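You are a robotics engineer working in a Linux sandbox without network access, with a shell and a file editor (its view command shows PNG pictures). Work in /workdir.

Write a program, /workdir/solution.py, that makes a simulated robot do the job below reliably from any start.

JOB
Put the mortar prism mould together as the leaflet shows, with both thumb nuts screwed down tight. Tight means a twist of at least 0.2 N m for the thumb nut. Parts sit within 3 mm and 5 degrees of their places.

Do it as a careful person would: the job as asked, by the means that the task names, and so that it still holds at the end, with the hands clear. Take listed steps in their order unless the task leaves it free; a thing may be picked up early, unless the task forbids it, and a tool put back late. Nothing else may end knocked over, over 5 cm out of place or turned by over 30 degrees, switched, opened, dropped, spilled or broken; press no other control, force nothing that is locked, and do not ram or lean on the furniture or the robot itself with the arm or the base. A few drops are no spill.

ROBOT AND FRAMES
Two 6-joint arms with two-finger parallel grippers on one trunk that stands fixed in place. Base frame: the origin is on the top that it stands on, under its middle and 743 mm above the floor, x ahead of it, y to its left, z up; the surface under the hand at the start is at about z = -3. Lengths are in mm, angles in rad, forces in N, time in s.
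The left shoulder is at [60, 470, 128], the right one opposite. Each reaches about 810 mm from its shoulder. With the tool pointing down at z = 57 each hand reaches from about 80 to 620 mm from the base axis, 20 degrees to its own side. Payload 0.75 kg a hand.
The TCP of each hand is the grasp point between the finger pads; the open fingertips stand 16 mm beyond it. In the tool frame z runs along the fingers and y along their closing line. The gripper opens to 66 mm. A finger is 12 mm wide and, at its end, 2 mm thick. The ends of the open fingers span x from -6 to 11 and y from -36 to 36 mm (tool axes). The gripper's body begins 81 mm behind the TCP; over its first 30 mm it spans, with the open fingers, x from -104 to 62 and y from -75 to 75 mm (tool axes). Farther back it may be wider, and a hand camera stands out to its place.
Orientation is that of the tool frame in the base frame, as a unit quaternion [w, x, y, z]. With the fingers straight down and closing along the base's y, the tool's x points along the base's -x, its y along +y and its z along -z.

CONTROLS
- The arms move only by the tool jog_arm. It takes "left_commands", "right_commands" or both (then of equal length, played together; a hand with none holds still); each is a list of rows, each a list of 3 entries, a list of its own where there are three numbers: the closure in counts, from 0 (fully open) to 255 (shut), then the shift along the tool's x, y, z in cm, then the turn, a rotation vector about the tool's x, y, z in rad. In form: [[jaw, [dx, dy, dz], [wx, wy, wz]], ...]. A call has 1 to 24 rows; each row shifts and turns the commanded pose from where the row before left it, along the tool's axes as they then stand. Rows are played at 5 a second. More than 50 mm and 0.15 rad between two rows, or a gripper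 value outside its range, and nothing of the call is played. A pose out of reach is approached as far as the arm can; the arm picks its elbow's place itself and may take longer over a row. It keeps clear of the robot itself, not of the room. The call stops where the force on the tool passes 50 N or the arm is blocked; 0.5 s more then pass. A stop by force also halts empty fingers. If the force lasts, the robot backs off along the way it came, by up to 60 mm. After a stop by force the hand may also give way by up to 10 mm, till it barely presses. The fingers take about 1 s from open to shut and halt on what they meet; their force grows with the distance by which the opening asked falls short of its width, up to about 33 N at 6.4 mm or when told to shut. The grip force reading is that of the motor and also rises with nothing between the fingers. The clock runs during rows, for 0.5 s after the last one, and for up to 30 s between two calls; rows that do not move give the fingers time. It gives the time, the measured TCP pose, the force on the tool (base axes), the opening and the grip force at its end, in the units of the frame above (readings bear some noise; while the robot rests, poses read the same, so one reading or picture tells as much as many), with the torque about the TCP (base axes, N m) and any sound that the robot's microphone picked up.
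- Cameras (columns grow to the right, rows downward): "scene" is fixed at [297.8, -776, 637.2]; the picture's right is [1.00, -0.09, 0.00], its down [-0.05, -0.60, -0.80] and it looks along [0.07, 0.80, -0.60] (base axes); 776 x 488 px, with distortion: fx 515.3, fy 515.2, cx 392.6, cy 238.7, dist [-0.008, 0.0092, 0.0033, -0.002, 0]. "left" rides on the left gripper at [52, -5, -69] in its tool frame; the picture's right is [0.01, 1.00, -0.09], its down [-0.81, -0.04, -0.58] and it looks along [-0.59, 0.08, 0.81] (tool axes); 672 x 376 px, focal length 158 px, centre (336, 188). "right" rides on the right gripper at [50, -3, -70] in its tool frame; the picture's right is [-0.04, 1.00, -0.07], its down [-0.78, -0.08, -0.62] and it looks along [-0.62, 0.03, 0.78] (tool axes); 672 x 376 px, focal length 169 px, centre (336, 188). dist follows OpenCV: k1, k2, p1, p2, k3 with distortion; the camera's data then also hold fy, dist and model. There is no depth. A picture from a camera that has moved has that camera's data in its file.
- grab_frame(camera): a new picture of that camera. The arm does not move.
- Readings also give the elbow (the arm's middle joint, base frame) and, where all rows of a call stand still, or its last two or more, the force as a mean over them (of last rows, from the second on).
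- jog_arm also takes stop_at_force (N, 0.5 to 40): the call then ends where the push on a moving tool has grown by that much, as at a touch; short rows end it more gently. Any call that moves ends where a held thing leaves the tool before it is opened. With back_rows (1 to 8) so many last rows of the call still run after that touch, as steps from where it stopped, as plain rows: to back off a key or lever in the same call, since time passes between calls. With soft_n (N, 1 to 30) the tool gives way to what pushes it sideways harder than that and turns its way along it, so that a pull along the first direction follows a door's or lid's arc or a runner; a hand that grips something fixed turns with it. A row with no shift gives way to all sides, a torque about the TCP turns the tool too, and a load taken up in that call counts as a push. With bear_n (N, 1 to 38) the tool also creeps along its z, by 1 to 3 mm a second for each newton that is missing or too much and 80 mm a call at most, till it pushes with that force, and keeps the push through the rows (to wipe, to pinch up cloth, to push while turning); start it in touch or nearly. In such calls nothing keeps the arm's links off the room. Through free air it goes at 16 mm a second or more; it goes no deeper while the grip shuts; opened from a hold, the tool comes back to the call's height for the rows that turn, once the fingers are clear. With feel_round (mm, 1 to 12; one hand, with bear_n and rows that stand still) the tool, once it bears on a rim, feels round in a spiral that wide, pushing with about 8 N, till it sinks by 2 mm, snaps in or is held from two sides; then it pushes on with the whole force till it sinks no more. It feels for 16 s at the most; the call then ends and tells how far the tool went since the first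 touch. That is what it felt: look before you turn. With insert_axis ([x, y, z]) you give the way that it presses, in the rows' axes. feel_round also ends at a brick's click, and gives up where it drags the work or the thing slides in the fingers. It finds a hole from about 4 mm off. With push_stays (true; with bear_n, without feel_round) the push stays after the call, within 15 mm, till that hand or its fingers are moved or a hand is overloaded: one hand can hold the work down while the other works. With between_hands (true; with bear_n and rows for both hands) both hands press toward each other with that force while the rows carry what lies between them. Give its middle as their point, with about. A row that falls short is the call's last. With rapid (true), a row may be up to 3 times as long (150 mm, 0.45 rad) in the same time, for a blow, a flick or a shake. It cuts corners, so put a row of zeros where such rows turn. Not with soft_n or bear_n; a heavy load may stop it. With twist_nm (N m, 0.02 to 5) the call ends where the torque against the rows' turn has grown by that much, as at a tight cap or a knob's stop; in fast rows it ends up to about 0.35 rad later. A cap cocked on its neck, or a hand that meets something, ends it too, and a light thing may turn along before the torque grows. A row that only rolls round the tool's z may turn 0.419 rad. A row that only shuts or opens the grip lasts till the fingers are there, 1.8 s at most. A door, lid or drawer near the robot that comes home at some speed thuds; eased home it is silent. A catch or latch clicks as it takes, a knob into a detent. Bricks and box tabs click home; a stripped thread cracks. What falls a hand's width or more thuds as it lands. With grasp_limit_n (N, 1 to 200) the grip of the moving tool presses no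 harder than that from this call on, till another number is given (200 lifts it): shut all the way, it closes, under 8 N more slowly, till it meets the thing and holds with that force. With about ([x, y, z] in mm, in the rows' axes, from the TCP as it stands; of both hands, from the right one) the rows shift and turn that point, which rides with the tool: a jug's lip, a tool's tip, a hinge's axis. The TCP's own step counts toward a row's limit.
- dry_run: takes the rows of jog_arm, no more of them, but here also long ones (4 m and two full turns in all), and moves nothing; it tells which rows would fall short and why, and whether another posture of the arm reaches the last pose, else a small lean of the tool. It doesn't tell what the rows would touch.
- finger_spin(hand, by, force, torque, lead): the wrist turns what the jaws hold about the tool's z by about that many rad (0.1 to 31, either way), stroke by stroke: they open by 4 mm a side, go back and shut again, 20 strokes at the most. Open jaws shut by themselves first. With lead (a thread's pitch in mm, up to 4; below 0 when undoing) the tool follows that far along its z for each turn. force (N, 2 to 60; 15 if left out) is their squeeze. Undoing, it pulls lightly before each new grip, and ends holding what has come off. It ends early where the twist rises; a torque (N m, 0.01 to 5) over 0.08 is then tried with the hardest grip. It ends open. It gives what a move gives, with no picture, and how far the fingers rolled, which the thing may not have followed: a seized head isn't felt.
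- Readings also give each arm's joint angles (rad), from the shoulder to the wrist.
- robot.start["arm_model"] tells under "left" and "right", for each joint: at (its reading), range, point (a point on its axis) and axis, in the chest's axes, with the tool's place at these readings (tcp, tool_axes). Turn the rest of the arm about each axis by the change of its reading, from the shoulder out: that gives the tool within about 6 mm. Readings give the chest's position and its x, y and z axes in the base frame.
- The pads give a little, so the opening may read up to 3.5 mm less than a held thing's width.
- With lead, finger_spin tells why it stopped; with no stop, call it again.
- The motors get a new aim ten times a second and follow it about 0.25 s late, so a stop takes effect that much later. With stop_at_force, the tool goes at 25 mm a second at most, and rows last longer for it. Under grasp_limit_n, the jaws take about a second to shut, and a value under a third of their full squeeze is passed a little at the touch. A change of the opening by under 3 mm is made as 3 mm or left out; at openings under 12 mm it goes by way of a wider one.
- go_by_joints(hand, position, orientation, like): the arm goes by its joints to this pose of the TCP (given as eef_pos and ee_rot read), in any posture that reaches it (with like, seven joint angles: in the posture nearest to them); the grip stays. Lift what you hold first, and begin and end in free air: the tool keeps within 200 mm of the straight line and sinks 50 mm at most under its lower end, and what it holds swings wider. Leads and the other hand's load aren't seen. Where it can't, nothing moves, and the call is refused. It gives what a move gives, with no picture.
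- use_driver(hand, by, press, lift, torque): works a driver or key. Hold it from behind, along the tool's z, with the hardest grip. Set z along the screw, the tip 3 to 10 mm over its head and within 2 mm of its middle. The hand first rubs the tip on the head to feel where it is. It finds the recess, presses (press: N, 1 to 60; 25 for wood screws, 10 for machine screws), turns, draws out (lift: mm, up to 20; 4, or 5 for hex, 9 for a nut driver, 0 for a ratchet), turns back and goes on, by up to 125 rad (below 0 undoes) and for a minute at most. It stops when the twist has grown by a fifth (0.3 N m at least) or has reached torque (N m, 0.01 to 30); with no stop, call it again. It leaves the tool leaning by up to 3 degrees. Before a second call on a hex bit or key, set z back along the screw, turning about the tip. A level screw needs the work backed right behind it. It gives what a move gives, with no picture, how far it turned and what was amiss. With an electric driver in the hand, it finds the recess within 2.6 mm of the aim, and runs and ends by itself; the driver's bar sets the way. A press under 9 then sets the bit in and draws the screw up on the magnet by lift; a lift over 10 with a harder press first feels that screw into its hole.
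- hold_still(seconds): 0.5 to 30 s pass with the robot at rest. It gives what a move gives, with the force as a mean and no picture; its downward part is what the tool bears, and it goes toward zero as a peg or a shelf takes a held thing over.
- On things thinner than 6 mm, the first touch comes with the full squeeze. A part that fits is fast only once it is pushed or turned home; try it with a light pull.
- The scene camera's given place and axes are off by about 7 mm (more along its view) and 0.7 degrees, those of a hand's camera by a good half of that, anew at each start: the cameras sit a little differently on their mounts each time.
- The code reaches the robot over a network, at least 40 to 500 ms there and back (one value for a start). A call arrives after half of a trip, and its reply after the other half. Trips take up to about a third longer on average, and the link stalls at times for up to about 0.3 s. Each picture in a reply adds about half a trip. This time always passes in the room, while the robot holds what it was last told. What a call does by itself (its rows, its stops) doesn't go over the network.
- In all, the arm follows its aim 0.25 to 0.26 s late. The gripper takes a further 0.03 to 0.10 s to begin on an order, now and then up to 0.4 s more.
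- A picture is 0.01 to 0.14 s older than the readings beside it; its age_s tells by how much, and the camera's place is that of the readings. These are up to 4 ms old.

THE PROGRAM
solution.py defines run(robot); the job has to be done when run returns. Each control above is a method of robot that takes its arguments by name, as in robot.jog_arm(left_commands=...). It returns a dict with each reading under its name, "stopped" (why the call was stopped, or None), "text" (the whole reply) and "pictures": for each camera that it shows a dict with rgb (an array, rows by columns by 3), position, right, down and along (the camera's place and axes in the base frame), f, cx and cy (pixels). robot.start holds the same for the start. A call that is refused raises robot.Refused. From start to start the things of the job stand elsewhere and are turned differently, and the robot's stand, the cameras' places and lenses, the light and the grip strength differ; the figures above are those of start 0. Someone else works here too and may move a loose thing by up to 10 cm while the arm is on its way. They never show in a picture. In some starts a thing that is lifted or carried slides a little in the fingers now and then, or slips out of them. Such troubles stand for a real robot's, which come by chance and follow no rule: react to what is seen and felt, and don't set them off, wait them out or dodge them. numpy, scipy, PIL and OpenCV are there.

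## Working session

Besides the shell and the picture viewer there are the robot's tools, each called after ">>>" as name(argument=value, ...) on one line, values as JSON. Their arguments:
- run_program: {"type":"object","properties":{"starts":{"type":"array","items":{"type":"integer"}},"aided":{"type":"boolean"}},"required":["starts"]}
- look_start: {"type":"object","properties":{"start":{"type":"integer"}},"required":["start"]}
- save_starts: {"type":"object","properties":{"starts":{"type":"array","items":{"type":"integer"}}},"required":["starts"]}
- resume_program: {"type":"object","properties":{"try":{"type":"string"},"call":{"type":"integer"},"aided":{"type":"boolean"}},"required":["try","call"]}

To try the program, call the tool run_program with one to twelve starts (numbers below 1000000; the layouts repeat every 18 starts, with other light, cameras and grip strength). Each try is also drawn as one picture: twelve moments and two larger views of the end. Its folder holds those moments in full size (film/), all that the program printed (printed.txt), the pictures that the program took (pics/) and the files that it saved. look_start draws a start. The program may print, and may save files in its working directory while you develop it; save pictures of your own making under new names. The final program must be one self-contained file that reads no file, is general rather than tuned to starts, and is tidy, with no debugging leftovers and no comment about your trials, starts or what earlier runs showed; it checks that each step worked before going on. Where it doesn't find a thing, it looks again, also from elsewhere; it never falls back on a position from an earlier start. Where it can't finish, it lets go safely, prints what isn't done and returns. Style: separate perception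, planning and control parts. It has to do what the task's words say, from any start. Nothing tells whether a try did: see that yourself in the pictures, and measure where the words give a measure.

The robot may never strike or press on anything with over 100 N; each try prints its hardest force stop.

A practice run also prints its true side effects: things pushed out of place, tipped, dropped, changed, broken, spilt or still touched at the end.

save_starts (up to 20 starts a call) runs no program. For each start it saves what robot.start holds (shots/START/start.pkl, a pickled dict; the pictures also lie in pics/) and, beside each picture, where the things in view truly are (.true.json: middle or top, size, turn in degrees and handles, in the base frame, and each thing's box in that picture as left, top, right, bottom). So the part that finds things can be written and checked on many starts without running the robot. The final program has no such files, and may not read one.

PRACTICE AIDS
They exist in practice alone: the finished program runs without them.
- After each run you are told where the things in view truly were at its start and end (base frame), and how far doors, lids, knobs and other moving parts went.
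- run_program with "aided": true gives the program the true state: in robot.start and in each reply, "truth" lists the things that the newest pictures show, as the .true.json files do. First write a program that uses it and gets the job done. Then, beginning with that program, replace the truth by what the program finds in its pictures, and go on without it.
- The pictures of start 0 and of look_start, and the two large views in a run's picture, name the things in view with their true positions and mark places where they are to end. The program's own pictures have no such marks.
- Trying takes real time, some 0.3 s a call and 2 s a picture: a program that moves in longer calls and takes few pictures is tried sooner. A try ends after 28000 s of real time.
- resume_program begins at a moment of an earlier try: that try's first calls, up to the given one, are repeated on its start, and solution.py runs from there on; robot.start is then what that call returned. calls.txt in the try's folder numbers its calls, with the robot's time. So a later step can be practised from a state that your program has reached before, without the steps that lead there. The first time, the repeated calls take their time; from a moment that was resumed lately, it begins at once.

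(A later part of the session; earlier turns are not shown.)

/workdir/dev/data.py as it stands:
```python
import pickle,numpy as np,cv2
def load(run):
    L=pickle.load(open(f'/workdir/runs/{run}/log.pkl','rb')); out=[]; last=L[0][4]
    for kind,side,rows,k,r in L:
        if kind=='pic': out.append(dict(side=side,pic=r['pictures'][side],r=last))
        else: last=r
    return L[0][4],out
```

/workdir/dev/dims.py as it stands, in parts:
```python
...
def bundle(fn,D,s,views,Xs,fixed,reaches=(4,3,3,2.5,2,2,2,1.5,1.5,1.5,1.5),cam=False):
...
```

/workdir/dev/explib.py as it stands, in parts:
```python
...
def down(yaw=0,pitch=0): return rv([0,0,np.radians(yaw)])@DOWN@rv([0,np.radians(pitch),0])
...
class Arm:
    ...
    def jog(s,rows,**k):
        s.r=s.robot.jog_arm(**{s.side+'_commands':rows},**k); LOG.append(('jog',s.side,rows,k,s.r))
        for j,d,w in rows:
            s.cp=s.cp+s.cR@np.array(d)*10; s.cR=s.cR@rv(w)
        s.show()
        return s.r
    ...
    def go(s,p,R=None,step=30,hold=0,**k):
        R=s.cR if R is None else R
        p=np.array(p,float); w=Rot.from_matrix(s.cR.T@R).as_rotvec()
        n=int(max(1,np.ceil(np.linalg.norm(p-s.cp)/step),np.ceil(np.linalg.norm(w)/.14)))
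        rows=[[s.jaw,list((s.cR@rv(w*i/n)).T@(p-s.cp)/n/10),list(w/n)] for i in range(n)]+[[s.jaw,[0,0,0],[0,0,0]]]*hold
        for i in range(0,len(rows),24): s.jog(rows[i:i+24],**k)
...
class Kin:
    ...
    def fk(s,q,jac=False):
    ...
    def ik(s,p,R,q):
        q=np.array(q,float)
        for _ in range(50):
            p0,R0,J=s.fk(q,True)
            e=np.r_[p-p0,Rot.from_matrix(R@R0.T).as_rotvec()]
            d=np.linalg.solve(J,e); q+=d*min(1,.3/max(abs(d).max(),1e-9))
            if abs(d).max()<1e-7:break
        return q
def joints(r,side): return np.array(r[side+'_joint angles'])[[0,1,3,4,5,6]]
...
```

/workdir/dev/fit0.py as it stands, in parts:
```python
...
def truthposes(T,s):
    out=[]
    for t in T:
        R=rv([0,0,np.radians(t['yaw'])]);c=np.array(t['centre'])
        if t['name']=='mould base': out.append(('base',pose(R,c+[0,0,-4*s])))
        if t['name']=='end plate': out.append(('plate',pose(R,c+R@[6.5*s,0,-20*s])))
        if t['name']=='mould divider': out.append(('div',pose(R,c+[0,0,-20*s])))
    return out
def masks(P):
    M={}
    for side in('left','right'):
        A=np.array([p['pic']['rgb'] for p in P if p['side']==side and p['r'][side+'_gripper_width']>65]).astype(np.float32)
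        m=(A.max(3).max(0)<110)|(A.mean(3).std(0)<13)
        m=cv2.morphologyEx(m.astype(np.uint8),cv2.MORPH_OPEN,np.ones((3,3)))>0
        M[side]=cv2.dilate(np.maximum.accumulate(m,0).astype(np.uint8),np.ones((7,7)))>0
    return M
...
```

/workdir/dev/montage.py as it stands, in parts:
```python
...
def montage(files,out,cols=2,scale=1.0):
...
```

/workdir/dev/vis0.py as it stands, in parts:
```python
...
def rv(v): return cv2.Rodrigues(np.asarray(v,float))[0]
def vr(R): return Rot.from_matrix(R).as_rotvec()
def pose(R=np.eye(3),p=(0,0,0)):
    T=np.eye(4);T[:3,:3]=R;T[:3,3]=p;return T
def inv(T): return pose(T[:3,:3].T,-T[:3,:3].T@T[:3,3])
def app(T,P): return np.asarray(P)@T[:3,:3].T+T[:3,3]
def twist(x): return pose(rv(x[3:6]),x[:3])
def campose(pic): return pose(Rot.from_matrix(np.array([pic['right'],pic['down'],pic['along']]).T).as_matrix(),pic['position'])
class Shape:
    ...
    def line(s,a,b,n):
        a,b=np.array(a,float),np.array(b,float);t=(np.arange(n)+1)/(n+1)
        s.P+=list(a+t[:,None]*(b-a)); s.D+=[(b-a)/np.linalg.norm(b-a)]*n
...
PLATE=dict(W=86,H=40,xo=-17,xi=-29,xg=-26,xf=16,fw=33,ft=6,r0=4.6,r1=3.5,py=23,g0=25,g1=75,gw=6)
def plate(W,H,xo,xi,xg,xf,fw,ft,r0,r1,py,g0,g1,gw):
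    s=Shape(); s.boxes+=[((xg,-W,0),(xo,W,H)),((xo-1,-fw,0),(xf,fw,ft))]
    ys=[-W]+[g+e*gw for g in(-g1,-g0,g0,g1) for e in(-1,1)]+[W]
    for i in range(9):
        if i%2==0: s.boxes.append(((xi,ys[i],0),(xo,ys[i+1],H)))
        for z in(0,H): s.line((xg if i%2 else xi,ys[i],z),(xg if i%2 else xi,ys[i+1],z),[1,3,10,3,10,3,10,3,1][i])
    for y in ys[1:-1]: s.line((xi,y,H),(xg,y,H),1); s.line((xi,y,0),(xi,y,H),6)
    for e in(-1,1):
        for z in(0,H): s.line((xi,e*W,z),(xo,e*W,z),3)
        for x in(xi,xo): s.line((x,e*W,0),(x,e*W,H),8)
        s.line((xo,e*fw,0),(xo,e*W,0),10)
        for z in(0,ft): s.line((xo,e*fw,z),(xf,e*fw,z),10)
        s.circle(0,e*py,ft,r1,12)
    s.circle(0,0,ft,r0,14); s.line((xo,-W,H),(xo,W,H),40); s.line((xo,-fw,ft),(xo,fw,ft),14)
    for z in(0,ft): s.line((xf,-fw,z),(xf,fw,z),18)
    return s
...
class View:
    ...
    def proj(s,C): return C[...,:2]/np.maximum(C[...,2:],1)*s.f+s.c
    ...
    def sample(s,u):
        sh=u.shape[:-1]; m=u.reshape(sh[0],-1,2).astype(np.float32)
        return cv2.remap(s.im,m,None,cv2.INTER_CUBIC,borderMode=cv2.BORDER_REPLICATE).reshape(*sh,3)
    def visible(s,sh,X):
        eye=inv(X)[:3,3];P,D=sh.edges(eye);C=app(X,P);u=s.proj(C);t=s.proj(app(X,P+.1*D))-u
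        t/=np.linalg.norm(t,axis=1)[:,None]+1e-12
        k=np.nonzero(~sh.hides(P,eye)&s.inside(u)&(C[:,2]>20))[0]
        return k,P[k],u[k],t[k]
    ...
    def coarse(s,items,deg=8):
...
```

View /workdir/view/z.png

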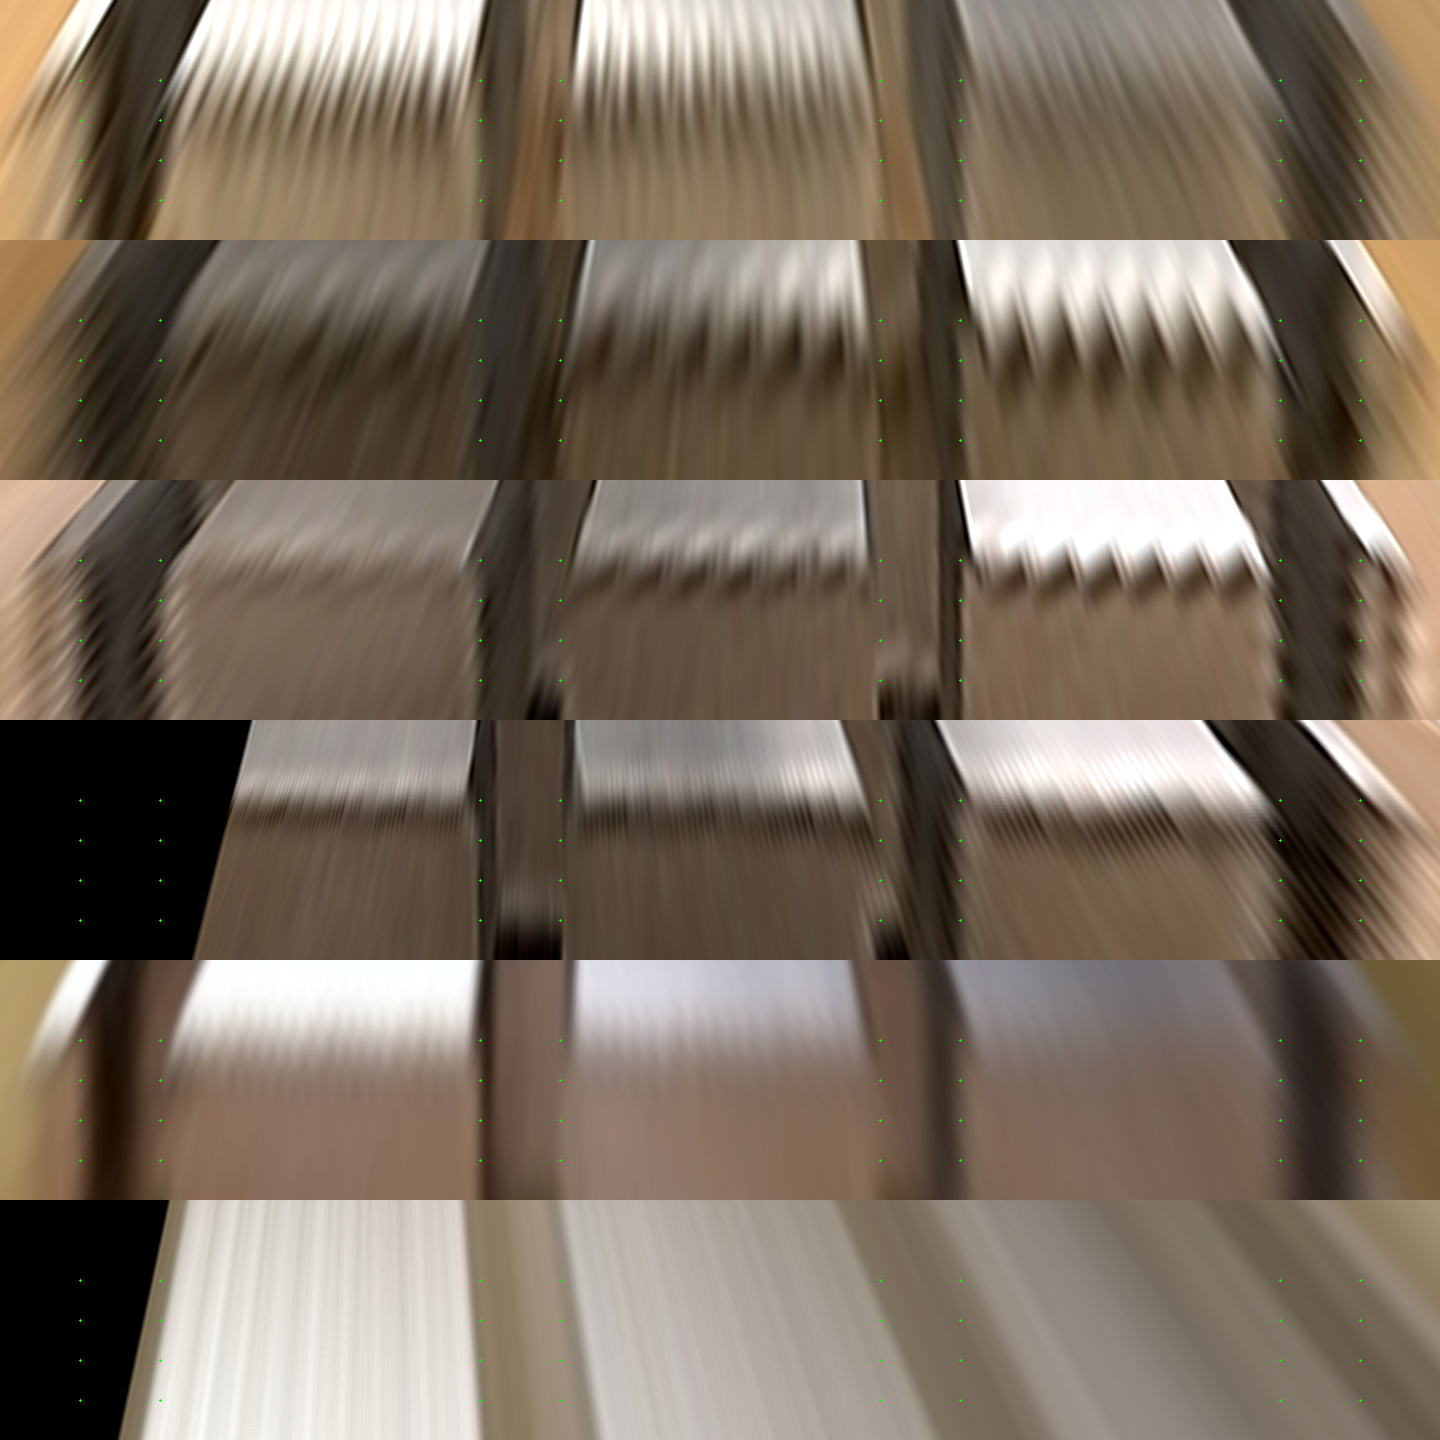

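```bash
cd /workdir/dev && python3 - <<'E'
import re
s=open('vis0.py').read()
s=re.sub(r'BASE=dict.*','BASE=dict(L=140,W=95,T=12,sx=111.8,sr=3,sh=18.3,py=24.1,pr=3,ph=8,ptr=1.5)',s)
s=re.sub(r'PLATE=dict.*','PLATE=dict(W=86,H=40,xo=-20.1,xi=-31,xg=-27.7,xf=13.9,fw=33,ft=5,r0=4.45,r1=3.3,py=24.1,g0=25,g1=75,gw=6.6)',s)
s=s.replace("for y in ys[1:-1]: s.line((xi,y,H),(xg,y,H),1); s.line((xi,y,0),(xi,y,H),6)","for i,y in enumerate(ys[1:-1]): s.line((xi,y,H),(xg,y,H),2); y2=y+(1.3 if i%2==0 else -1.3); s.line((xi,y2,0),(xi,y2,H-5),6)")
open('vis0.py','w').write(s)
E
python3 fit0.py 005_start18 005_start9 005_start7 >/dev/null; sed -i 's/if kind!=.div.: bundle.*/pass/' dims.py; python3 dims.py | awk 'NR%2==0'
cat > err.py <<'E'
from fit0 import *
from explib import Kin,joints,quatR
from scipy.optimize import least_squares
def frames(K,q):
    R=np.eye(3);t=np.zeros(3);A=[];P=[]
    for i in range(6):
        A.append(R@K.ax[i]);P.append(R@K.pt[i]+t)
        Ri=rv(K.ax[i]*(q[i]-K.at[i])); t=t+R@(K.pt[i]-Ri@K.pt[i]); R=R@Ri
    return np.array(A),np.array(P),R@K.tcp+t
def grav(K,q):
    A,P,p=frames(K,q);ms=[(1,.8,(P[1]+P[2])/2),(2,.8,(P[2]+P[4])/2),(5,.9,(P[4]+p)/2)]
    return np.array([sum(np.cross(c-P[i],[0,0,-m*9.81e-3])@A[i] for j,m,c in ms if j>=i) for i in range(6)])
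for run in sys.argv[1:]:
  st,P=load(run);s=[t for t in st['truth'] if t['name']=='mould base'][0]['size'][0]/280;O=truthposes(st['truth'],s)
  for side in('left','right'):
    res=[r for r in pickle.load(open(f'fit_{run}.pkl','rb')) if P[r[0]]['side']==side and r[4]>.6]
    K=Kin(st,side);mount=inv(pose(K.R0,st[side+'_eef_pos']))@campose(st['pictures'][side])
    Q=[];dq=[]
    for r in res:
        T=campose(P[r[0]]['pic'])@inv(mount);qm=joints(P[r[0]]['r'],side);Q.append(K.ik(T[:3,3],T[:3,:3],qm));dq.append(Q[-1]-qm)
    print(run,side,len(res),'q fine-read mrad',np.mean(dq,0)*1e3,np.std(dq,0)*1e3)
    G=[grav(K,q) for q in Q]
    sig=np.r_[[.05]*6,[.005,.005,.01,.01],[4]*3,[.007]*3,[.3,.3,.3,.005]*len(O)]
    Ls=[np.linalg.cholesky(r[5]+np.eye(6)*1e-6).T/np.sqrt(r[5][3,3]+r[5][4,4])*170 for r in res]
    def each(x):
        x=x*sig;out=[]
        for r,q,g in zip(res,Q,G):
            q=q+x[:6];q[1:5]+=x[6:10]*g[1:5];p,R=K.fk(q);o=x[16+4*r[1]:20+4*r[1]]
            X=inv(pose(R,p)@mount@twist(x[10:16]))@O[r[1]][1]@twist(np.r_[o[:3],0,0,o[3]])
            E=X@inv(r[3]);c=app(inv(mount),[0,0,50]);out.append((np.r_[E[:3,3],vr(E[:3,:3])],R@mount[:3,:3]@(app(E,c)-c),R@mount[:3,:3]@vr(E[:3,:3])))
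        return out
    f=lambda x:np.r_[x,np.concatenate([L@e[0]/.3 for L,e in zip(Ls,each(x))])]
    x=least_squares(f,sig*0,loss='soft_l1').x
    print(' offs deg',np.degrees((x*sig)[:6]),'flex mrad/Nm',(x*sig)[6:10]*1e3,'mount',(x*sig)[10:13],np.degrees((x*sig)[13:16]))
    print(' px',np.array([np.linalg.norm(L@e[0]) for L,e in zip(Ls,each(x))]).round(1))
    if run=='005_start18':
        for r,e in list(zip(res,each(x)))[:19]: print('   ',r[0],r[2],e[1].round(1),np.degrees(e[2]).round(1))
E
python3 err.py 005_start18 005_start9 005_start7
```

```text
26 q 0.83 L=139.81, W=95.00, T=13.36, sx=111.68, sr=2.99, sh=18.25, py=24.15, pr=3.00, ph=7.99, ptr=1.48 [335.5 187.5] 191.0
24 q 0.81 L=140.61, W=95.00, T=1.40, sx=112.23, sr=2.97, sh=19.00, py=24.08, pr=3.00, ph=8.80, ptr=1.43 [335.5 187.5] 162.7
30 q 0.79 L=140.32, W=95.00, T=0.42, sx=112.00, sr=2.99, sh=18.30, py=24.19, pr=3.00, ph=7.98, ptr=1.49 [335.5 187.5] 167.1
14 q 0.92 W=86.00, H=39.41, xo=-20.05, xi=-30.96, xg=-27.61, xf=13.80, fw=32.99, ft=4.63, r0=4.47, r1=3.32, py=24.12, g0=25.09, g1=75.32, gw=6.73 [335.5 187.5] 154.2
14 q 0.92 W=86.00, H=40.10, xo=-20.25, xi=-31.17, xg=-27.86, xf=13.85, fw=32.92, ft=5.68, r0=4.49, r1=3.36, py=24.12, g0=25.12, g1=75.26, gw=6.68 [335.5 187.5] 171.4
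14 q 0.87 W=86.00, H=38.11, xo=-19.82, xi=-30.92, xg=-27.55, xf=13.95, fw=33.26, ft=3.09, r0=4.10, r1=2.93, py=24.13, g0=25.10, g1=75.29, gw=6.59 [335.5 187.5] 179.9
7 q 0.83 L=82.50, T=4.56, H=40.65 [335.5 187.5] 191.0
7 q 0.83 L=82.50, T=4.78, H=40.62 [335.5 187.5] 162.7
7 q 0.88 L=82.50, T=4.84, H=39.95 [335.5 187.5] 167.1
005_start18 left 24 q fine-read mrad [-0.13  0.06  0.59 -0.33 -0.95  0.24] [0.69 1.71 3.22 0.82 1.72 0.69]
 offs deg [-0.79 -0.59  0.01  2.46 -0.4  -0.86] flex mrad/Nm [0.32 2.57 1.59 1.39] mount [1.32 0.03 2.19] [-0.05 -0.06 -0.03]
 px [0.7 0.4 0.4 0.5 0.6 0.8 0.3 0.5 0.5 4.2 1.4 0.5 0.6 0.5 0.4 0.4 0.4 0.6 0.5 0.4 0.4 0.3 0.6 1.5]
    7 base [0.5 2.2 0. ] [-0.3 -0.1 -0. ]
    8 base [1.2 1.3 1. ] [-0.1  0.3 -0.1]
    9 base [1.  1.1 1.3] [-0.1  0.2 -0.2]
    10 base [0.8 1.5 0.5] [-0.2 -0.  -0.1]
    11 base [1.8 1.2 1.5] [-0.1  0.4 -0. ]
    12 base [ 1.3 -0.1 -0.6] [ 0.   0.1 -0. ]
    13 base [ 0.8  0.2 -0.9] [-0.1  0.6  0. ]
    14 base [ 0.8  0.3 -1.4] [-0.3  0.6 -0.1]
    15 base [ 1.5 -0.7 -3.3] [-1.4  0.4 -0.3]
    17 base [-0.2 -5.5 -8.9] [-1.1 -0.1  0.3]
    18 base [ 1.6  0.1 -0.7] [-0.   0.3 -0. ]
    19 base [-0.3 -0.   0.4] [-0.1  0.6 -0.2]
    20 base [-0.4  0.2  0.8] [-0.1 -0.2  0.3]
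    21 base [-0.5  0.4  0.9] [-0.2  0.3 -0.2]
    22 base [-0.6  0.2  0.2] [-0.4  0.1 -0.1]
    23 base [-0.4 -0.1  0.1] [-0.3  0.1 -0.1]
    24 base [-0.5  0.1  0.2] [-0.1  0.  -0.1]
    25 base [-0.4 -0.3  0.2] [-0.2  0.2 -0.2]
    40 div [31.2  1.9 16. ] [ 1.1  8.5 -0. ]
005_start18 right 20 q fine-read mrad [ 0.03 -0.27 -0.76 -0.45  0.48 -0.29] [0.57 0.83 0.94 0.86 1.11 1.48]
 offs deg [-0.22 -0.22  0.62  0.45  0.82 -4.35] flex mrad/Nm [ 1.01 -5.   -0.08 -1.35] mount [-0.94  2.88  5.56] [-0.01 -0.24 -0.25]
 px [0.3 0.9 0.4 0.9 0.3 3.7 0.3 0.2 0.2 0.2 0.2 0.3 0.3 0.2 0.2 0.2 0.1 0.1 0.2 0.2]
    54 base [-0.1 -0.3  1.1] [0.3 0.4 0.1]
    55 base [-0.3  5.3  0.4] [-3.8  0.2 -0. ]
    56 base [-0.1 -0.2  1.2] [0.4 0.3 0. ]
    57 base [-1.5  1.8 -4.9] [-3.1 -2.6  1.3]
    58 base [ 0.1 -0.4  1.5] [0.3 0.3 0.1]
    60 base [-1.8 -1.7 -5.1] [-2.5 -0.1  0.5]
    61 plate [ 0.2 -0.3 -0.2] [0.8 0.3 0. ]
    62 plate [ 0.3 -0.3  0.4] [0.8 0.4 0.1]
    63 plate [ 0.3 -0.2  0.3] [0.5 0.3 0.1]
    64 plate [-0.   0.2  0.1] [0.  0.2 0.1]
    65 plate [0.1 0.  0.1] [ 0.2 -0.1  0. ]
    66 plate [0.4 0.  0.3] [0.6 0.2 0.1]
    67 plate [ 0.1 -0.1 -0.1] [0.9 0.2 0. ]
    68 plate [-0.1 -0.3 -0. ] [ 0.6 -0.  -0.1]
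    69 plate [ 0.3 -0.2 -0.3] [ 0.3  0.3 -0.1]
    70 plate [ 0.  -0.2 -0.3] [ 0.3  0.3 -0.1]
    71 plate [ 0.1 -0.  -0.4] [ 0.2  0.1 -0.1]
    72 plate [-0.  -0.  -0.4] [-0.  -0.2 -0.1]
    73 plate [-0.1 -0.1 -0. ] [-0.1 -0.  -0.1]
005_start9 left 12 q fine-read mrad [ 0.64  0.02  0.   -0.57 -0.15  0.45] [1.01 1.02 1.56 0.41 1.21 1.31]
 offs deg [-0.16  2.39 -0.31 -1.11  1.42 -0.28] flex mrad/Nm [-1.94 -1.49 -0.16 -1.33] mount [ 2.17  2.43 -0.92] [-0.13 -0.17 -0.12]
 px [1.5 0.4 1.  0.5 0.3 2.5 0.6 0.3 0.6 0.8 0.7 1. ]
005_start9 right 28 q fine-read mrad [ 0.43 -0.61  0.46 -0.1  -0.61  0.22] [0.75 0.98 1.17 1.11 1.37 1.09]
 offs deg [-1.69  0.16 -0.09  3.35  0.97  1.72] flex mrad/Nm [-0.29  0.77  0.64  0.78] mount [-0.54  4.01 -0.99] [0.18 0.03 0.06]
 px [0.5 0.3 0.2 0.4 0.4 1.  0.5 0.4 0.3 0.3 0.6 0.5 0.4 0.6 0.3 0.2 0.1 0.1 0.1 0.1 0.2 0.2 0.2 0.2 0.2 0.1 0.2 0.3]
005_start7 left 19 q fine-read mrad [-0.26  1.2  -1.94  0.52  2.    0.2 ] [0.83 1.96 4.3  1.66 3.18 1.03]
 offs deg [ 1.03  0.65 -0.09 -2.74 -0.73 -0.09] flex mrad/Nm [-0.35  0.08 -0.03  0.15] mount [ 0.12  3.54 -3.73] [-0.03 -0.29 -0.15]
 px [0.2 0.2 0.2 0.2 0.2 0.3 0.1 0.3 0.3 0.2 0.2 0.4 0.7 0.6 0.3 0.4 0.4 0.8 0.9]
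005_start7 right 30 q fine-read mrad [-0.43 -0.99  0.62  1.22  0.23 -0.58] [1.04 1.53 1.84 1.29 1.83 1.69]
 offs deg [-0.37 -0.97 -0.4   0.98  0.55  1.48] flex mrad/Nm [ 1.55  0.36  1.69 -0.81] mount [-2.19 -1.55 -2.67] [0.05 0.16 0.19]
 px [0.2 0.2 0.2 0.2 0.1 0.4 0.2 0.2 0.4 0.5 0.3 0.5 0.4 0.9 0.5 0.4 0.2 0.2 0.1 0.2 0.3 0.2 0.3 0.2 0.3 0.1 0.2 0.3 0.2 0.3]
```

```bash
cd /workdir/dev && cat > gam.py <<'E'
from dims import *
import vis0
def search(s,u,t,reach):
    n=t[:,::-1]*[1,-1];o=np.arange(-reach-1,reach+1.01,.5)
    pr=s.sample(u[:,None,None]+o[None,:,None,None]*n[:,None,None]+np.array([-.8,0,.8])[None,None,:,None]*t[:,None,None]).mean(2)
    g=np.linalg.norm(pr[:,2:]-pr[:,:-2],axis=2);o=o[2:-2];a,b,c=g[:,:-2],g[:,1:-1],g[:,2:]
    bb=b/GAM*(np.maximum(pr[:,2:-2].mean(2),1)/255)**(1/GAM-1)
    sc=np.where((b>=a)&(b>c),bb/(bb+15),0)*np.exp(-.5*(o/(.6*reach))**2);j=sc.argmax(1);i=np.arange(len(u))
    a,b,c=a[i,j],b[i,j],c[i,j];d=o[j]+.25*(a-c)/np.minimum(a-2*b+c,-1e-6);b=bb[i,j]
    w=np.where(sc[i,j]>0,b*b/(b*b+100),0)
    return u+np.where(w>0,d,0)[:,None]*n,n,w
View.search=search
for GAM in (2.2,):
  for kind,fn,D,fixed in(('plate',plate,PLATE,['W']),):
    for run in ['005_start18','005_start9','005_start7']:
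        st,P=load(run);s=[t for t in st['truth'] if t['name']=='mould base'][0]['size'][0]/280;M=masks(P)
        res=[r for r in pickle.load(open(f'/workdir/dev/fit_{run}.pkl','rb')) if r[2]==kind and r[4]>.5]
        V=[View(P[r[0]]['pic'],M[P[r[0]]['side']]) for r in res]
        for v in V: v.im=cv2.GaussianBlur((255*(v.rgb/255.)**GAM).astype(np.float32),(0,0),.6)
        D2,Xs=bundle(fn,D,s,V,[r[3] for r in res],fixed)
E
python3 gam.py; python3 - <<'E'
from fit0 import *
st,P=load('005_start18')
ims=[]
for i in (0,4):
    im=cv2.resize((255*(P[i]['pic']['rgb'][130:,100:600,::-1]/255.)**.5).astype(np.uint8),None,fx=3,fy=3,interpolation=cv2.INTER_CUBIC); ims.append(im)
montage(ims,'../view/z.png',1,1)
import pickle
from explib import Kin
M=[]
for s in range(18):
    st=pickle.load(open(f'../shots/{s}/start.pkl','rb'))
    for side in('left','right'):
        K=Kin(st,side);m=inv(pose(K.R0,st[side+'_eef_pos']))@campose(st['pictures'][side]);M.append(np.r_[m[:3,3],np.degrees(np.arcsin([m[0,2],m[1,2],m[0,0]]))])
        assert 'dist' not in st['pictures'][side]
M=np.array(M);print(M.mean(0),M.std(0),M.min(0),M.max(0))
E
```

```text
14 q 0.91 W=86.00, H=39.37, xo=-20.02, xi=-30.90, xg=-27.50, xf=13.77, fw=32.96, ft=4.60, r0=4.51, r1=3.38, py=24.11, g0=25.09, g1=75.31, gw=6.74 [335.5 187.5] 154.2
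14 q 0.91 W=86.00, H=40.09, xo=-20.25, xi=-31.12, xg=-27.76, xf=13.83, fw=32.87, ft=5.70, r0=4.52, r1=3.41, py=24.09, g0=25.09, g1=75.20, gw=6.68 [335.5 187.5] 171.4
14 q 0.86 W=86.00, H=37.29, xo=-19.77, xi=-30.61, xg=-27.19, xf=13.78, fw=33.06, ft=2.14, r0=4.44, r1=3.30, py=24.14, g0=25.15, g1=75.40, gw=6.74 [335.5 187.5] 179.9
[ 51.42  -0.08 -69.28 -35.35   0.33   0.02] [3.45 5.28 2.12 2.71 2.96 4.22] [ 42.89  -8.88 -72.96 -39.54  -5.57  -9.13] [ 56.32  10.15 -64.21 -30.38   5.56   8.25]
```

View /workdir/view/z.png

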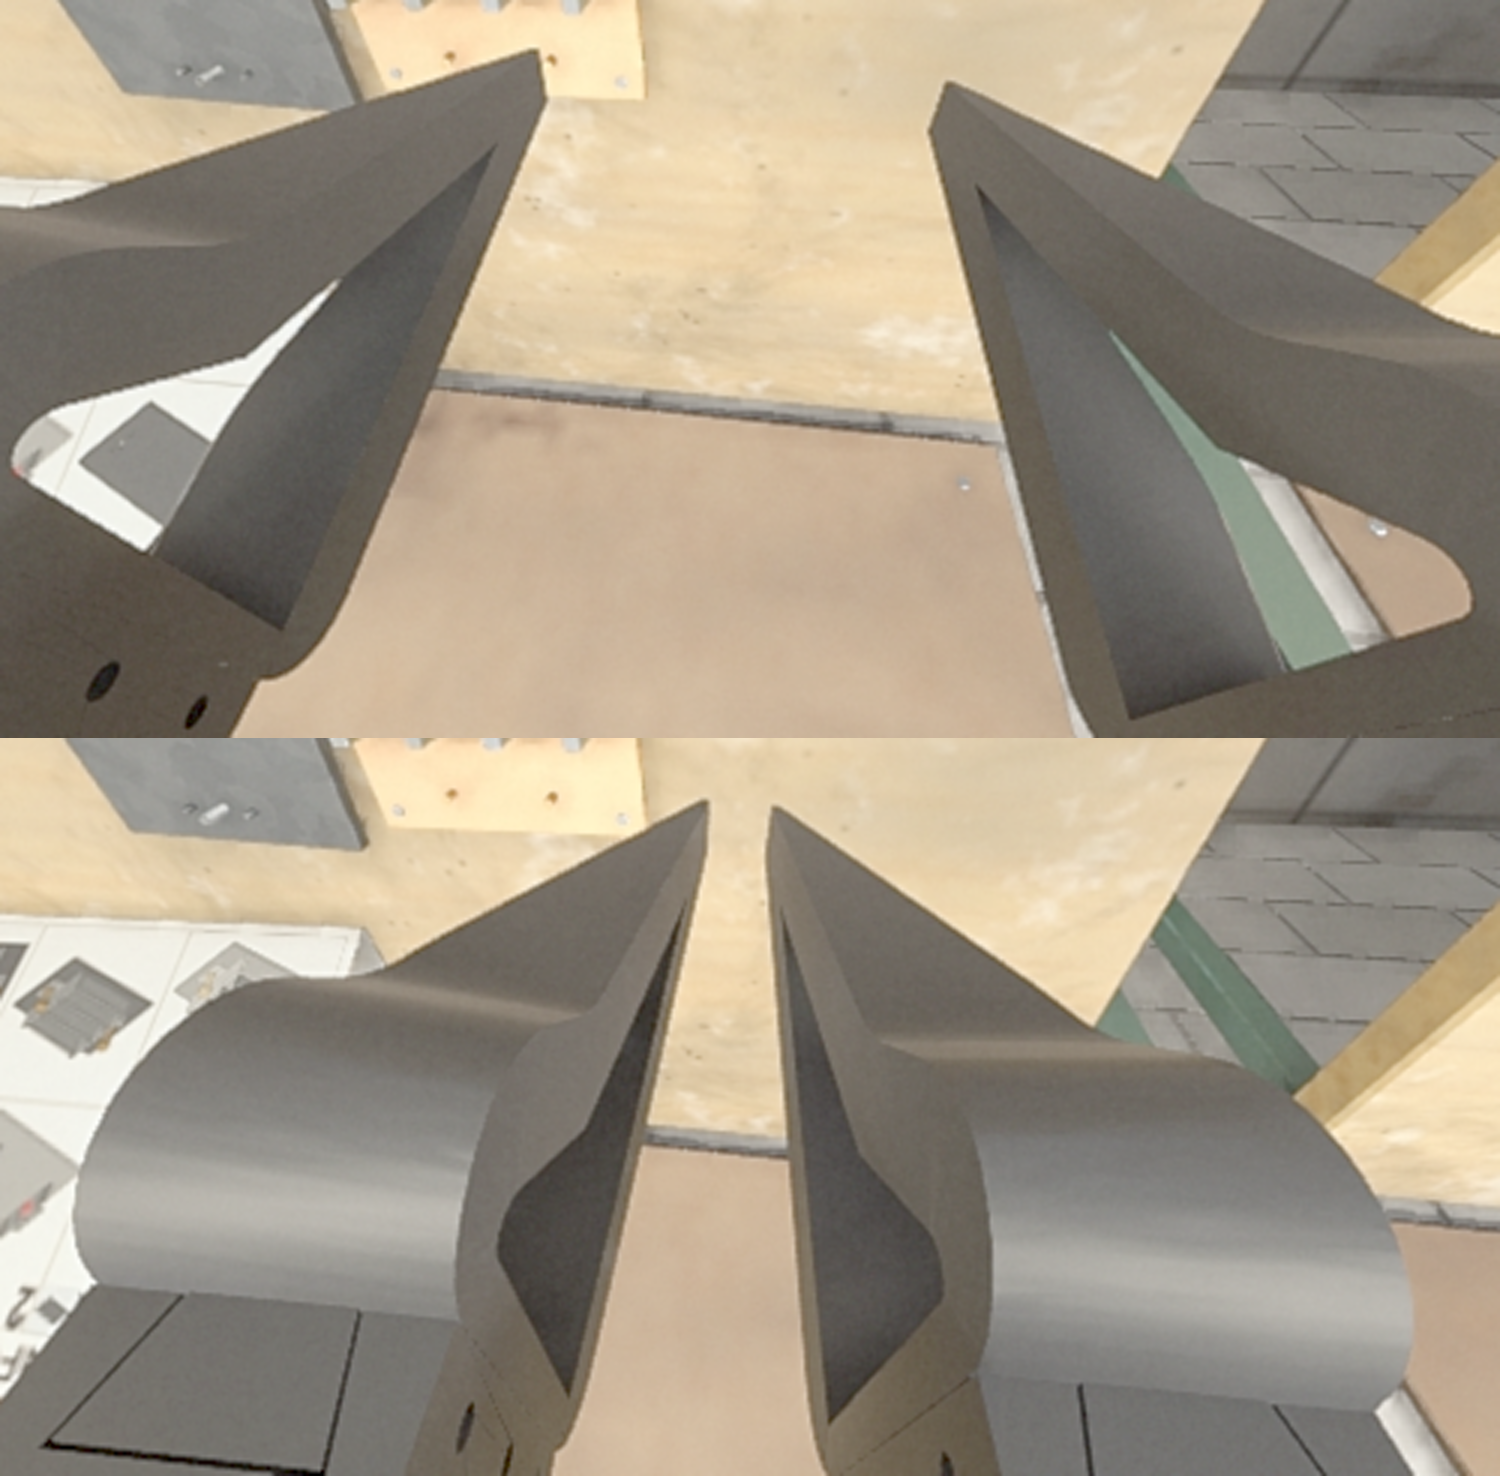

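```bash
cd /workdir/dev && cat > fing.py <<'E'
from fit0 import *
from explib import Kin
from scipy.optimize import least_squares
st,P=load('005_start18');K=Kin(st,'left');m=inv(pose(K.R0,st['left_eef_pos']))@campose(st['pictures']['left']);v=View(P[0]['pic'])
obs=dict(A=[(537,49),(947,82),(707,62),(773,67)],C=[(546,100),(929,132),(706,115),(767,120)],D=[(345,590),(1070,690),(585,620),(812,640)],B=[(70,197),(1450,320),(400,225),(1080,280)],E=[(283,630),(1130,717),(568,658),(829,686)],F=[(498,143),(976,185),(686,162),(782,170)],G=[(246,356),(1220,450),(586,390),(858,413)])
names=list(obs)
def f(x):
    X=inv(m@twist(x[:6]));r=[x[:3]/4,x[3:6]/.007]
    for i,k in enumerate(names):
        p=x[6+3*i:9+3*i]
        for (w,sg),u in zip([(66,-1),(66,1),(9.9,-1),(9.9,1)],obs[k]): r.append(v.proj(app(X,[p[0],sg*(w/2+p[1]),p[2]]))-((np.array(u)+.5)/3-.5+[100,130]))
    return np.concatenate(r)
x=least_squares(f,np.zeros(6+3*len(names)),loss='soft_l1').x;print(x[:6],dict(zip(names,x[6:].reshape(-1,3))))
X=m@twist(x[:6])
for u,y in(((457,530),-5),((993,540),5),((590,278),-5),((870,303),5),((500,335),-5),((950,355),5)):
    d=X[:3,:3]@np.r_[(np.array(u)/3+[100,130]-v.c)/v.f,1];print(X[:3,3]+d*(y-X[1,3])/d[1])
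E
python3 fing.py
```

```text
[ 1.97  0.15 -0.04  0.   -0.01  0.  ] {'A': array([ 9.68,  0.47, 12.97]), 'C': array([-0.33,  0.38, 12.82]), 'D': array([-25.01,   7.76, -53.6 ]), 'B': array([ 21.1 ,  22.3 , -39.25]), 'E': array([-16.35,   7.55, -58.61]), 'F': array([ 2.94,  2.1 , -4.86]), 'G': array([ 12.09,   5.92, -46.85])}
[ 44.85  -5.   -67.62]
[ 41.72   5.   -65.85]
[ 41.64  -5.   -59.78]
[ 36.73   5.   -55.79]
[ 46.25  -5.   -64.99]
[ 42.18   5.   -61.7 ]
```

```bash
cd /workdir/dev && cat > fing2.py <<'E'
from fit0 import *
from explib import Kin
from scipy.optimize import least_squares
F=dict(ax=9.7,ay=.5,az=13.,cx=-.3,cy=.4,cz=12.8,dx=-24.4,dy=7.6,bx=20.2,by=20.5,oy=.5)
def fingers(w,ax,ay,az,cx,cy,cz,dx,dy,bx,by,oy):
    s=Shape()
    for e in(-1,1):
        g=lambda x,y,z:(x,e*(w/2+y),z)
        s.line(g(ax,ay+oy,az),g(bx,by,-35),25);s.line(g(ax,ay,az),g(cx,cy,cz),6);s.line(g(cx,cy,cz),g(dx,dy,-52),25)
    return s
cams=[]
def add(st,side,pics):
    K=Kin(st,side);m=inv(pose(K.R0,st[side+'_eef_pos']))@campose(st['pictures'][side])
    V=[(View(p),w) for p,w in pics];v=V[0][0];v.T=pose(m[:3,:3]*.3);sh=fingers(V[0][1],**F);X=inv(m)
    X=v.coarse([(sh,X)],6)[1]@X;X=v.fit([(sh,X)],(12,12,8,8,6,4,3))[0]@X
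    cams.append([m,X,V])
for s in range(18):
    st=pickle.load(open(f'../shots/{s}/start.pkl','rb'))
    for side in('left','right'): add(st,side,[(st['pictures'][side],st[side+'_gripper_width'])])
for run in ['005_start18','005_start9','005_start7']:
    st,P=load(run)
    for side in('left','right'): add(st,side,[(p['pic'],p['r'][side+'_gripper_width']) for p in P if p['side']==side][:4])
keys=list(F)
for reach in (6,6,5,4,4,3,3,3,2,2,2,2,2,2):
    S=np.eye(len(keys))*.01;b=np.zeros(len(keys));stt=[];qs=[]
    for m,X,V in cams:
        E=X@m;pri=np.diag([.09/3**2]*3+[.09/.005**2]*3);H=pri.copy();a=pri@np.r_[E[:3,3],vr(E[:3,:3])];B=0
        for v,w in V:
            sh=fingers(w,**F);k,P,u,t=v.visible(sh,X);mm,n,wt=v.search(u,t,reach);C=app(X,P);r=((u-mm)*n).sum(1);ww=wt/(1+(r/(.4*reach))**2)**2
            g=np.c_[n,-(n*C[:,:2]).sum(1)/C[:,2]]*v.f/C[:,2:];J=np.c_[g,np.cross(C,g)]
            K=np.array([(((np.array(fingers(w,**{**F,q:F[q]+.01}).P)[k]-P)/.01)@X[:3,:3].T*g).sum(1) for q in keys]).T
            H+=(J*ww[:,None]).T@J;B=B+(J*ww[:,None]).T@K;a=a+J.T@(ww*r);S+=(K*ww[:,None]).T@K;b+=K.T@(ww*r);qs.append(np.median(abs(r)))
        Hi=np.linalg.inv(H);S-=B.T@Hi@B;b-=B.T@Hi@a;stt.append((Hi,B,a))
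    d=-np.linalg.solve(S,b)
    for k,x in zip(keys,d):F[k]+=x
    for c,(Hi,B,a) in zip(cams,stt):c[1]=twist(-Hi@(a+B@d))@c[1]
print({k:round(float(v),2) for k,v in F.items()},np.array(qs))
E=np.array([np.r_[inv(X)[:3,3]-m[:3,3],np.degrees(vr((X@m)[:3,:3]))] for m,X,V in cams]);print(E.mean(0),E.std(0),abs(E).max(0))
for m,X,V in cams[-6:]: print(inv(X@m)[:3,3],np.degrees(vr(inv(X@m)[:3,:3])))
E
python3 fing2.py
```

```text
{'ax': 9.7, 'ay': 0.03, 'az': 14.53, 'cx': 0.09, 'cy': -0.09, 'cz': 14.23, 'dx': -24.06, 'dy': 6.63, 'bx': 19.67, 'by': 23.34, 'oy': 1.64} [0.04 0.07 0.08 0.07 0.06 0.14 0.06 0.35 0.05 0.05 0.15 0.07 0.2  0.17 0.05 0.23 0.07 0.08 0.06 0.05 0.07 0.07 0.07 0.05 0.07 0.09 0.07 0.08 0.05 0.06 0.12 0.08 0.15 0.05 0.1  0.07 0.1  0.1  0.08
 0.09 0.08 0.08 0.06 0.09 0.08 0.09 0.09 0.11 0.07 0.09 0.06 0.07 0.08 0.07 0.1  0.07 0.56 0.53 0.38 0.3 ]
[-0.    0.02  0.   -0.01  0.28 -0.2 ] [2.19 2.46 4.27 0.25 0.62 0.57] [ 4.91  5.51 11.16  0.52  2.06  1.67]
[ 1.66 -0.95  1.33] [-0.01 -0.09  0.17]
[-0.3   3.96  2.02] [ 0.04 -0.67  0.15]
[ 1.45 -2.26  5.21] [0.09 0.09 0.01]
[-0.13  3.56 -3.08] [ 0.16 -0.35  0.32]
[-0.41  2.24 -4.04] [-0.15 -0.18 -0.11]
[ 1.39 -2.2   3.9 ] [ 0.29 -0.86  1.18]
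```

```bash
cd /workdir && cat dev/explib.py > solution.py; cat >> solution.py <<'E'
def run(robot):
    np.set_printoptions(suppress=True,linewidth=200)
    Arm.show=lambda s:None
    R=Arm(robot,'right'); K=Kin(robot.start,'right')
    out=open('out.txt','w')
    def rep(tag):
        qm=joints(R.r,'right'); qc=K.ik(R.cp,R.cR,qm)
        print(tag,*((qc-q0)*1000).round().astype(int),'|',*((qm-qc)*1000).round().astype(int),'|',*(R.p-p0).round(1),'|',*R.r['right_ft_force'],*R.r['right_moment'],file=out,flush=True)
    R.go([450,-470,150],down(0))
    q0=K.ik(R.cp,R.cR,joints(R.r,'right')); p0=R.cp.copy()
    rep('init')
    for i in range(8):
        R.jog([[0,[0,0,1e-3],[0,0,0]]]); rep('tiny')
    for i in range(3):
        R.jog([[0,[0,0,1e-3],[0,0,0]]]*10); rep('tiny10')
    for i in range(16):
        R.jog([[0,[0,0,.1],[0,0,0]]]); rep('down1')
    for i in range(8):
        R.jog([[0,[0,0,.04],[0,0,0]]]*5); rep('down2')
    for i in range(10):
        R.jog([[0,[0,0,-.2],[0,0,0]]]); rep('up2')
    for i in range(2):
        R.r=robot.go_by_joints(hand='right',position=list(p0),orientation=[0,0,1,0]); R.cp=p0.copy(); rep('gbj')
E
```

```text
(no output)
```

>>> run_program(starts=[3], aided=true)

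```text
start 3: the program ran to its end; ended at 53 s after 48 calls; force stops 0; side effects: none; picture: runs/007_start3/film.png
truly, at the start (base frame, mm): mould base middle [370.0, 0.0, 17.0], turned 169.0 degrees; end plate middle [352.0, -238.0, 21.0], turned -96.0 degrees; end plate middle [347.0, -408.0, 21.0], turned 132.0 degrees; mould divider middle [313.0, 348.0, 30.0], turned 3.0 degrees; mould divider middle [315.0, 300.0, 30.0], turned 3.0 degrees; mould divider middle [318.0, 252.0, 30.0], turned 3.0 degrees; mould divider middle [320.0, 203.0, 30.0], turned 3.0 degrees; thumb nut middle [502.0, 275.0, 18.0], turned -27.0 degrees; thumb nut middle [539.0, 382.0, 13.0], turned -109.0 degrees; leaflet middle [689.0, 110.0, 129.0], turned -82.0 degrees
truly, at the end (base frame, mm): mould base middle [370.0, 0.0, 17.0], turned 169.0 degrees; end plate middle [352.0, -238.0, 21.0], turned -96.0 degrees; end plate middle [347.0, -408.0, 21.0], turned 132.0 degrees; mould divider middle [313.0, 348.0, 30.0], turned 3.0 degrees; mould divider middle [315.0, 300.0, 30.0], turned 3.0 degrees; mould divider middle [318.0, 252.0, 30.0], turned 3.0 degrees; mould divider middle [320.0, 203.0, 30.0], turned 3.0 degrees; thumb nut middle [502.0, 275.0, 18.0], turned -27.0 degrees; thumb nut middle [539.0, 382.0, 13.0], turned -109.0 degrees; leaflet middle [689.0, 110.0, 129.0], turned -82.0 degrees
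```

```bash
cd /workdir && cat runs/007*/out.txt
```

```text
init 0 0 0 0 0 0 | 2 -8 18 17 -1 -4 | -4.9 4.0 -2.2 | -9.4 0.8 -3.0 -0.1 0.05 -0.09
tiny 0 0 0 0 0 0 | 2 -6 16 19 -1 -4 | -4.3 4.0 -2.1 | -8.6 1.0 -2.4 -0.06 0.02 -0.1
tiny 0 0 0 0 0 0 | 2 -6 16 19 -1 -4 | -4.3 4.0 -2.1 | -8.9 0.9 -2.2 -0.05 -0.01 -0.1
tiny 0 0 0 0 0 0 | 2 -6 16 19 -1 -4 | -4.3 4.0 -2.1 | -9.3 1.2 -2.5 -0.07 0.0 -0.15
tiny 0 0 0 0 0 0 | 2 -6 16 19 -1 -4 | -4.3 4.0 -2.1 | -9.1 0.9 -3.2 -0.08 0.05 -0.19
tiny 0 0 0 0 0 0 | 2 -6 16 19 -1 -4 | -4.3 4.0 -2.1 | -9.5 0.8 -2.5 -0.09 0.03 -0.13
tiny 0 0 0 0 0 0 | 2 -6 16 19 -1 -4 | -4.3 4.0 -2.1 | -9.8 0.4 -2.4 -0.06 -0.01 -0.12
tiny 0 0 0 0 0 0 | 2 -6 16 19 -1 -4 | -4.3 4.0 -2.1 | -9.4 0.9 -2.2 -0.05 0.01 -0.13
tiny 0 0 0 0 0 0 | 2 -6 16 19 -1 -4 | -4.3 4.0 -2.1 | -10.2 1.3 -1.8 -0.08 -0.01 -0.06
tiny10 0 0 0 0 -1 0 | 2 -6 16 19 0 -4 | -4.3 4.0 -2.0 | -9.1 0.5 -2.5 -0.06 0.03 -0.11
tiny10 0 0 1 0 -1 0 | 2 -6 16 19 0 -4 | -4.3 4.0 -2.0 | -8.2 -0.2 -2.4 -0.05 -0.01 -0.13
tiny10 0 0 1 0 -1 0 | 2 -6 15 19 0 -4 | -4.3 4.0 -2.0 | -9.6 0.4 -2.2 -0.06 0.01 -0.08
down1 0 1 3 0 -4 0 | 2 -7 13 19 2 -4 | -3.8 4.0 -2.3 | -7.3 -0.3 0.0 -0.06 0.15 -0.08
down1 0 2 6 0 -8 0 | 2 -5 11 19 0 -6 | -2.8 4.2 -3.3 | -6.1 0.9 0.5 -0.07 0.12 -0.11
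down1 0 3 8 0 -11 0 | 2 -5 8 19 1 -6 | -2.4 4.2 -3.5 | -5.0 0.9 0.4 -0.07 0.18 -0.11
down1 0 3 11 0 -14 0 | 2 -4 6 19 3 -6 | -2.0 4.0 -4.5 | -4.7 1.5 0.8 -0.06 0.12 -0.07
down1 0 4 13 0 -17 0 | 2 -1 3 19 2 -6 | -1.2 4.1 -5.2 | -2.6 1.4 1.3 -0.11 0.12 -0.1
down1 0 5 15 0 -20 0 | 2 -2 1 19 2 -6 | -0.7 4.1 -5.3 | -2.0 1.2 2.3 -0.06 0.14 -0.09
down1 0 6 18 0 -23 0 | 0 -2 -1 19 4 -8 | -0.1 3.9 -6.0 | -1.5 1.8 2.4 -0.05 0.1 -0.1
down1 0 7 20 0 -27 0 | 0 -2 -4 19 3 -8 | 0.5 3.9 -6.1 | -0.1 0.8 3.2 -0.1 0.12 -0.04
down1 0 7 22 0 -30 0 | 0 1 -6 19 1 -8 | 1.7 3.9 -7.8 | 1.7 1.2 3.7 -0.05 0.15 -0.05
down1 0 8 25 0 -33 0 | 0 0 -8 19 1 -8 | 1.9 3.9 -8.3 | 1.4 -0.2 4.4 -0.08 0.14 -0.07
down1 0 9 27 0 -36 0 | 0 -1 -6 19 2 -8 | 1.1 3.6 -9.6 | 2.6 0.8 3.6 -0.05 0.1 -0.06
down1 0 10 29 0 -39 0 | 0 -2 -4 19 2 -8 | 1.1 4.0 -10.4 | 1.3 0.3 3.0 -0.08 0.13 -0.06
down1 0 11 31 0 -42 0 | 0 -1 -5 19 1 -8 | 1.1 3.9 -11.3 | 1.5 1.0 4.2 -0.07 0.13 -0.07
down1 0 12 34 0 -45 0 | 0 -2 -5 19 3 -8 | 1.0 3.7 -12.1 | 1.3 0.8 4.1 -0.08 0.1 -0.06
down1 0 13 36 0 -49 0 | 0 -3 -6 19 3 -8 | 0.9 3.8 -12.7 | 0.5 1.2 3.8 -0.07 0.12 -0.07
down1 0 14 38 0 -52 0 | 0 2 -6 19 2 -8 | 1.4 4.0 -14.7 | 1.0 0.8 3.6 -0.08 0.12 -0.06
down2 0 15 43 0 -58 0 | 0 0 -3 19 1 -8 | 0.5 3.9 -17.2 | 2.2 0.3 3.5 -0.06 0.09 -0.09
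down2 0 17 47 0 -64 0 | 0 -2 -5 19 0 -8 | 1.2 3.8 -18.5 | 2.4 0.3 4.5 -0.1 0.15 -0.01
down2 0 19 51 0 -71 0 | 0 -1 -9 19 4 -8 | 2.0 4.0 -19.6 | 0.9 0.4 3.9 -0.1 0.13 -0.03
down2 0 21 56 0 -77 0 | 0 -1 -7 19 3 -8 | 1.1 3.9 -22.5 | 3.1 -0.5 3.5 -0.05 0.12 -0.03
down2 0 23 60 0 -83 0 | 0 1 -7 19 2 -8 | 1.8 3.9 -24.7 | 1.3 1.1 3.1 -0.08 0.15 -0.08
down2 0 25 64 0 -89 0 | 0 0 -6 19 0 -8 | 1.6 3.8 -26.6 | 1.4 0.3 3.7 -0.03 0.14 -0.07
down2 0 27 69 0 -96 0 | 0 -2 -7 19 3 -8 | 1.5 3.8 -27.7 | 2.2 0.4 3.6 -0.06 0.14 -0.06
down2 0 29 73 0 -102 0 | 0 -2 -7 19 3 -8 | 1.6 3.7 -29.5 | 1.0 0.9 3.6 -0.06 0.16 -0.09
up2 0 27 69 0 -96 0 | 0 0 -3 19 -1 -9 | 1.4 3.7 -29.5 | 0.3 1.1 2.0 -0.05 -0.09 -0.12
up2 0 25 64 0 -89 0 | 0 2 1 19 -2 -9 | 0.3 4.1 -29.5 | -3.1 0.1 0.2 -0.08 -0.13 -0.06
up2 0 23 60 0 -83 0 | 0 4 5 19 -2 -9 | -1.3 3.9 -29.5 | -4.5 0.4 -2.0 -0.04 -0.09 -0.07
up2 0 21 56 0 -77 0 | 0 6 9 19 -4 -9 | -2.0 3.9 -29.4 | -3.8 0.2 -1.8 -0.07 -0.08 -0.03
up2 0 19 51 0 -71 0 | 0 8 10 19 -1 -9 | -2.7 3.8 -28.3 | -4.8 0.1 -4.1 -0.04 -0.13 -0.04
up2 0 17 47 0 -64 0 | 0 10 11 19 -5 -9 | -2.4 4.0 -27.4 | -4.5 0.3 -3.2 -0.06 -0.11 -0.05
up2 0 15 43 0 -58 0 | 0 12 12 19 -2 -9 | -3.2 4.1 -26.5 | -2.7 1.0 -4.6 -0.08 -0.15 -0.06
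up2 0 14 38 0 -52 0 | 0 14 11 19 -1 -9 | -2.7 3.9 -24.7 | -2.6 0.6 -3.9 -0.05 -0.12 -0.05
up2 0 12 34 0 -45 0 | 0 15 9 19 -2 -9 | -2.3 3.8 -22.9 | -2.5 0.3 -4.9 -0.08 -0.09 0.0
up2 0 10 29 0 -39 0 | 0 17 11 19 -4 -9 | -2.5 3.8 -22.4 | -1.4 -0.8 -5.0 -0.09 -0.09 -0.05
gbj 0 0 0 0 0 0 | 0 24 19 2 -4 -2 | -4.1 0.4 -15.0 | 0.1 -0.9 -4.2 0.06 -0.08 0.09
gbj 0 0 0 0 0 0 | 0 24 19 2 -4 -2 | -4.1 0.4 -14.7 | 1.0 -0.6 -4.7 0.1 -0.06 0.1
```

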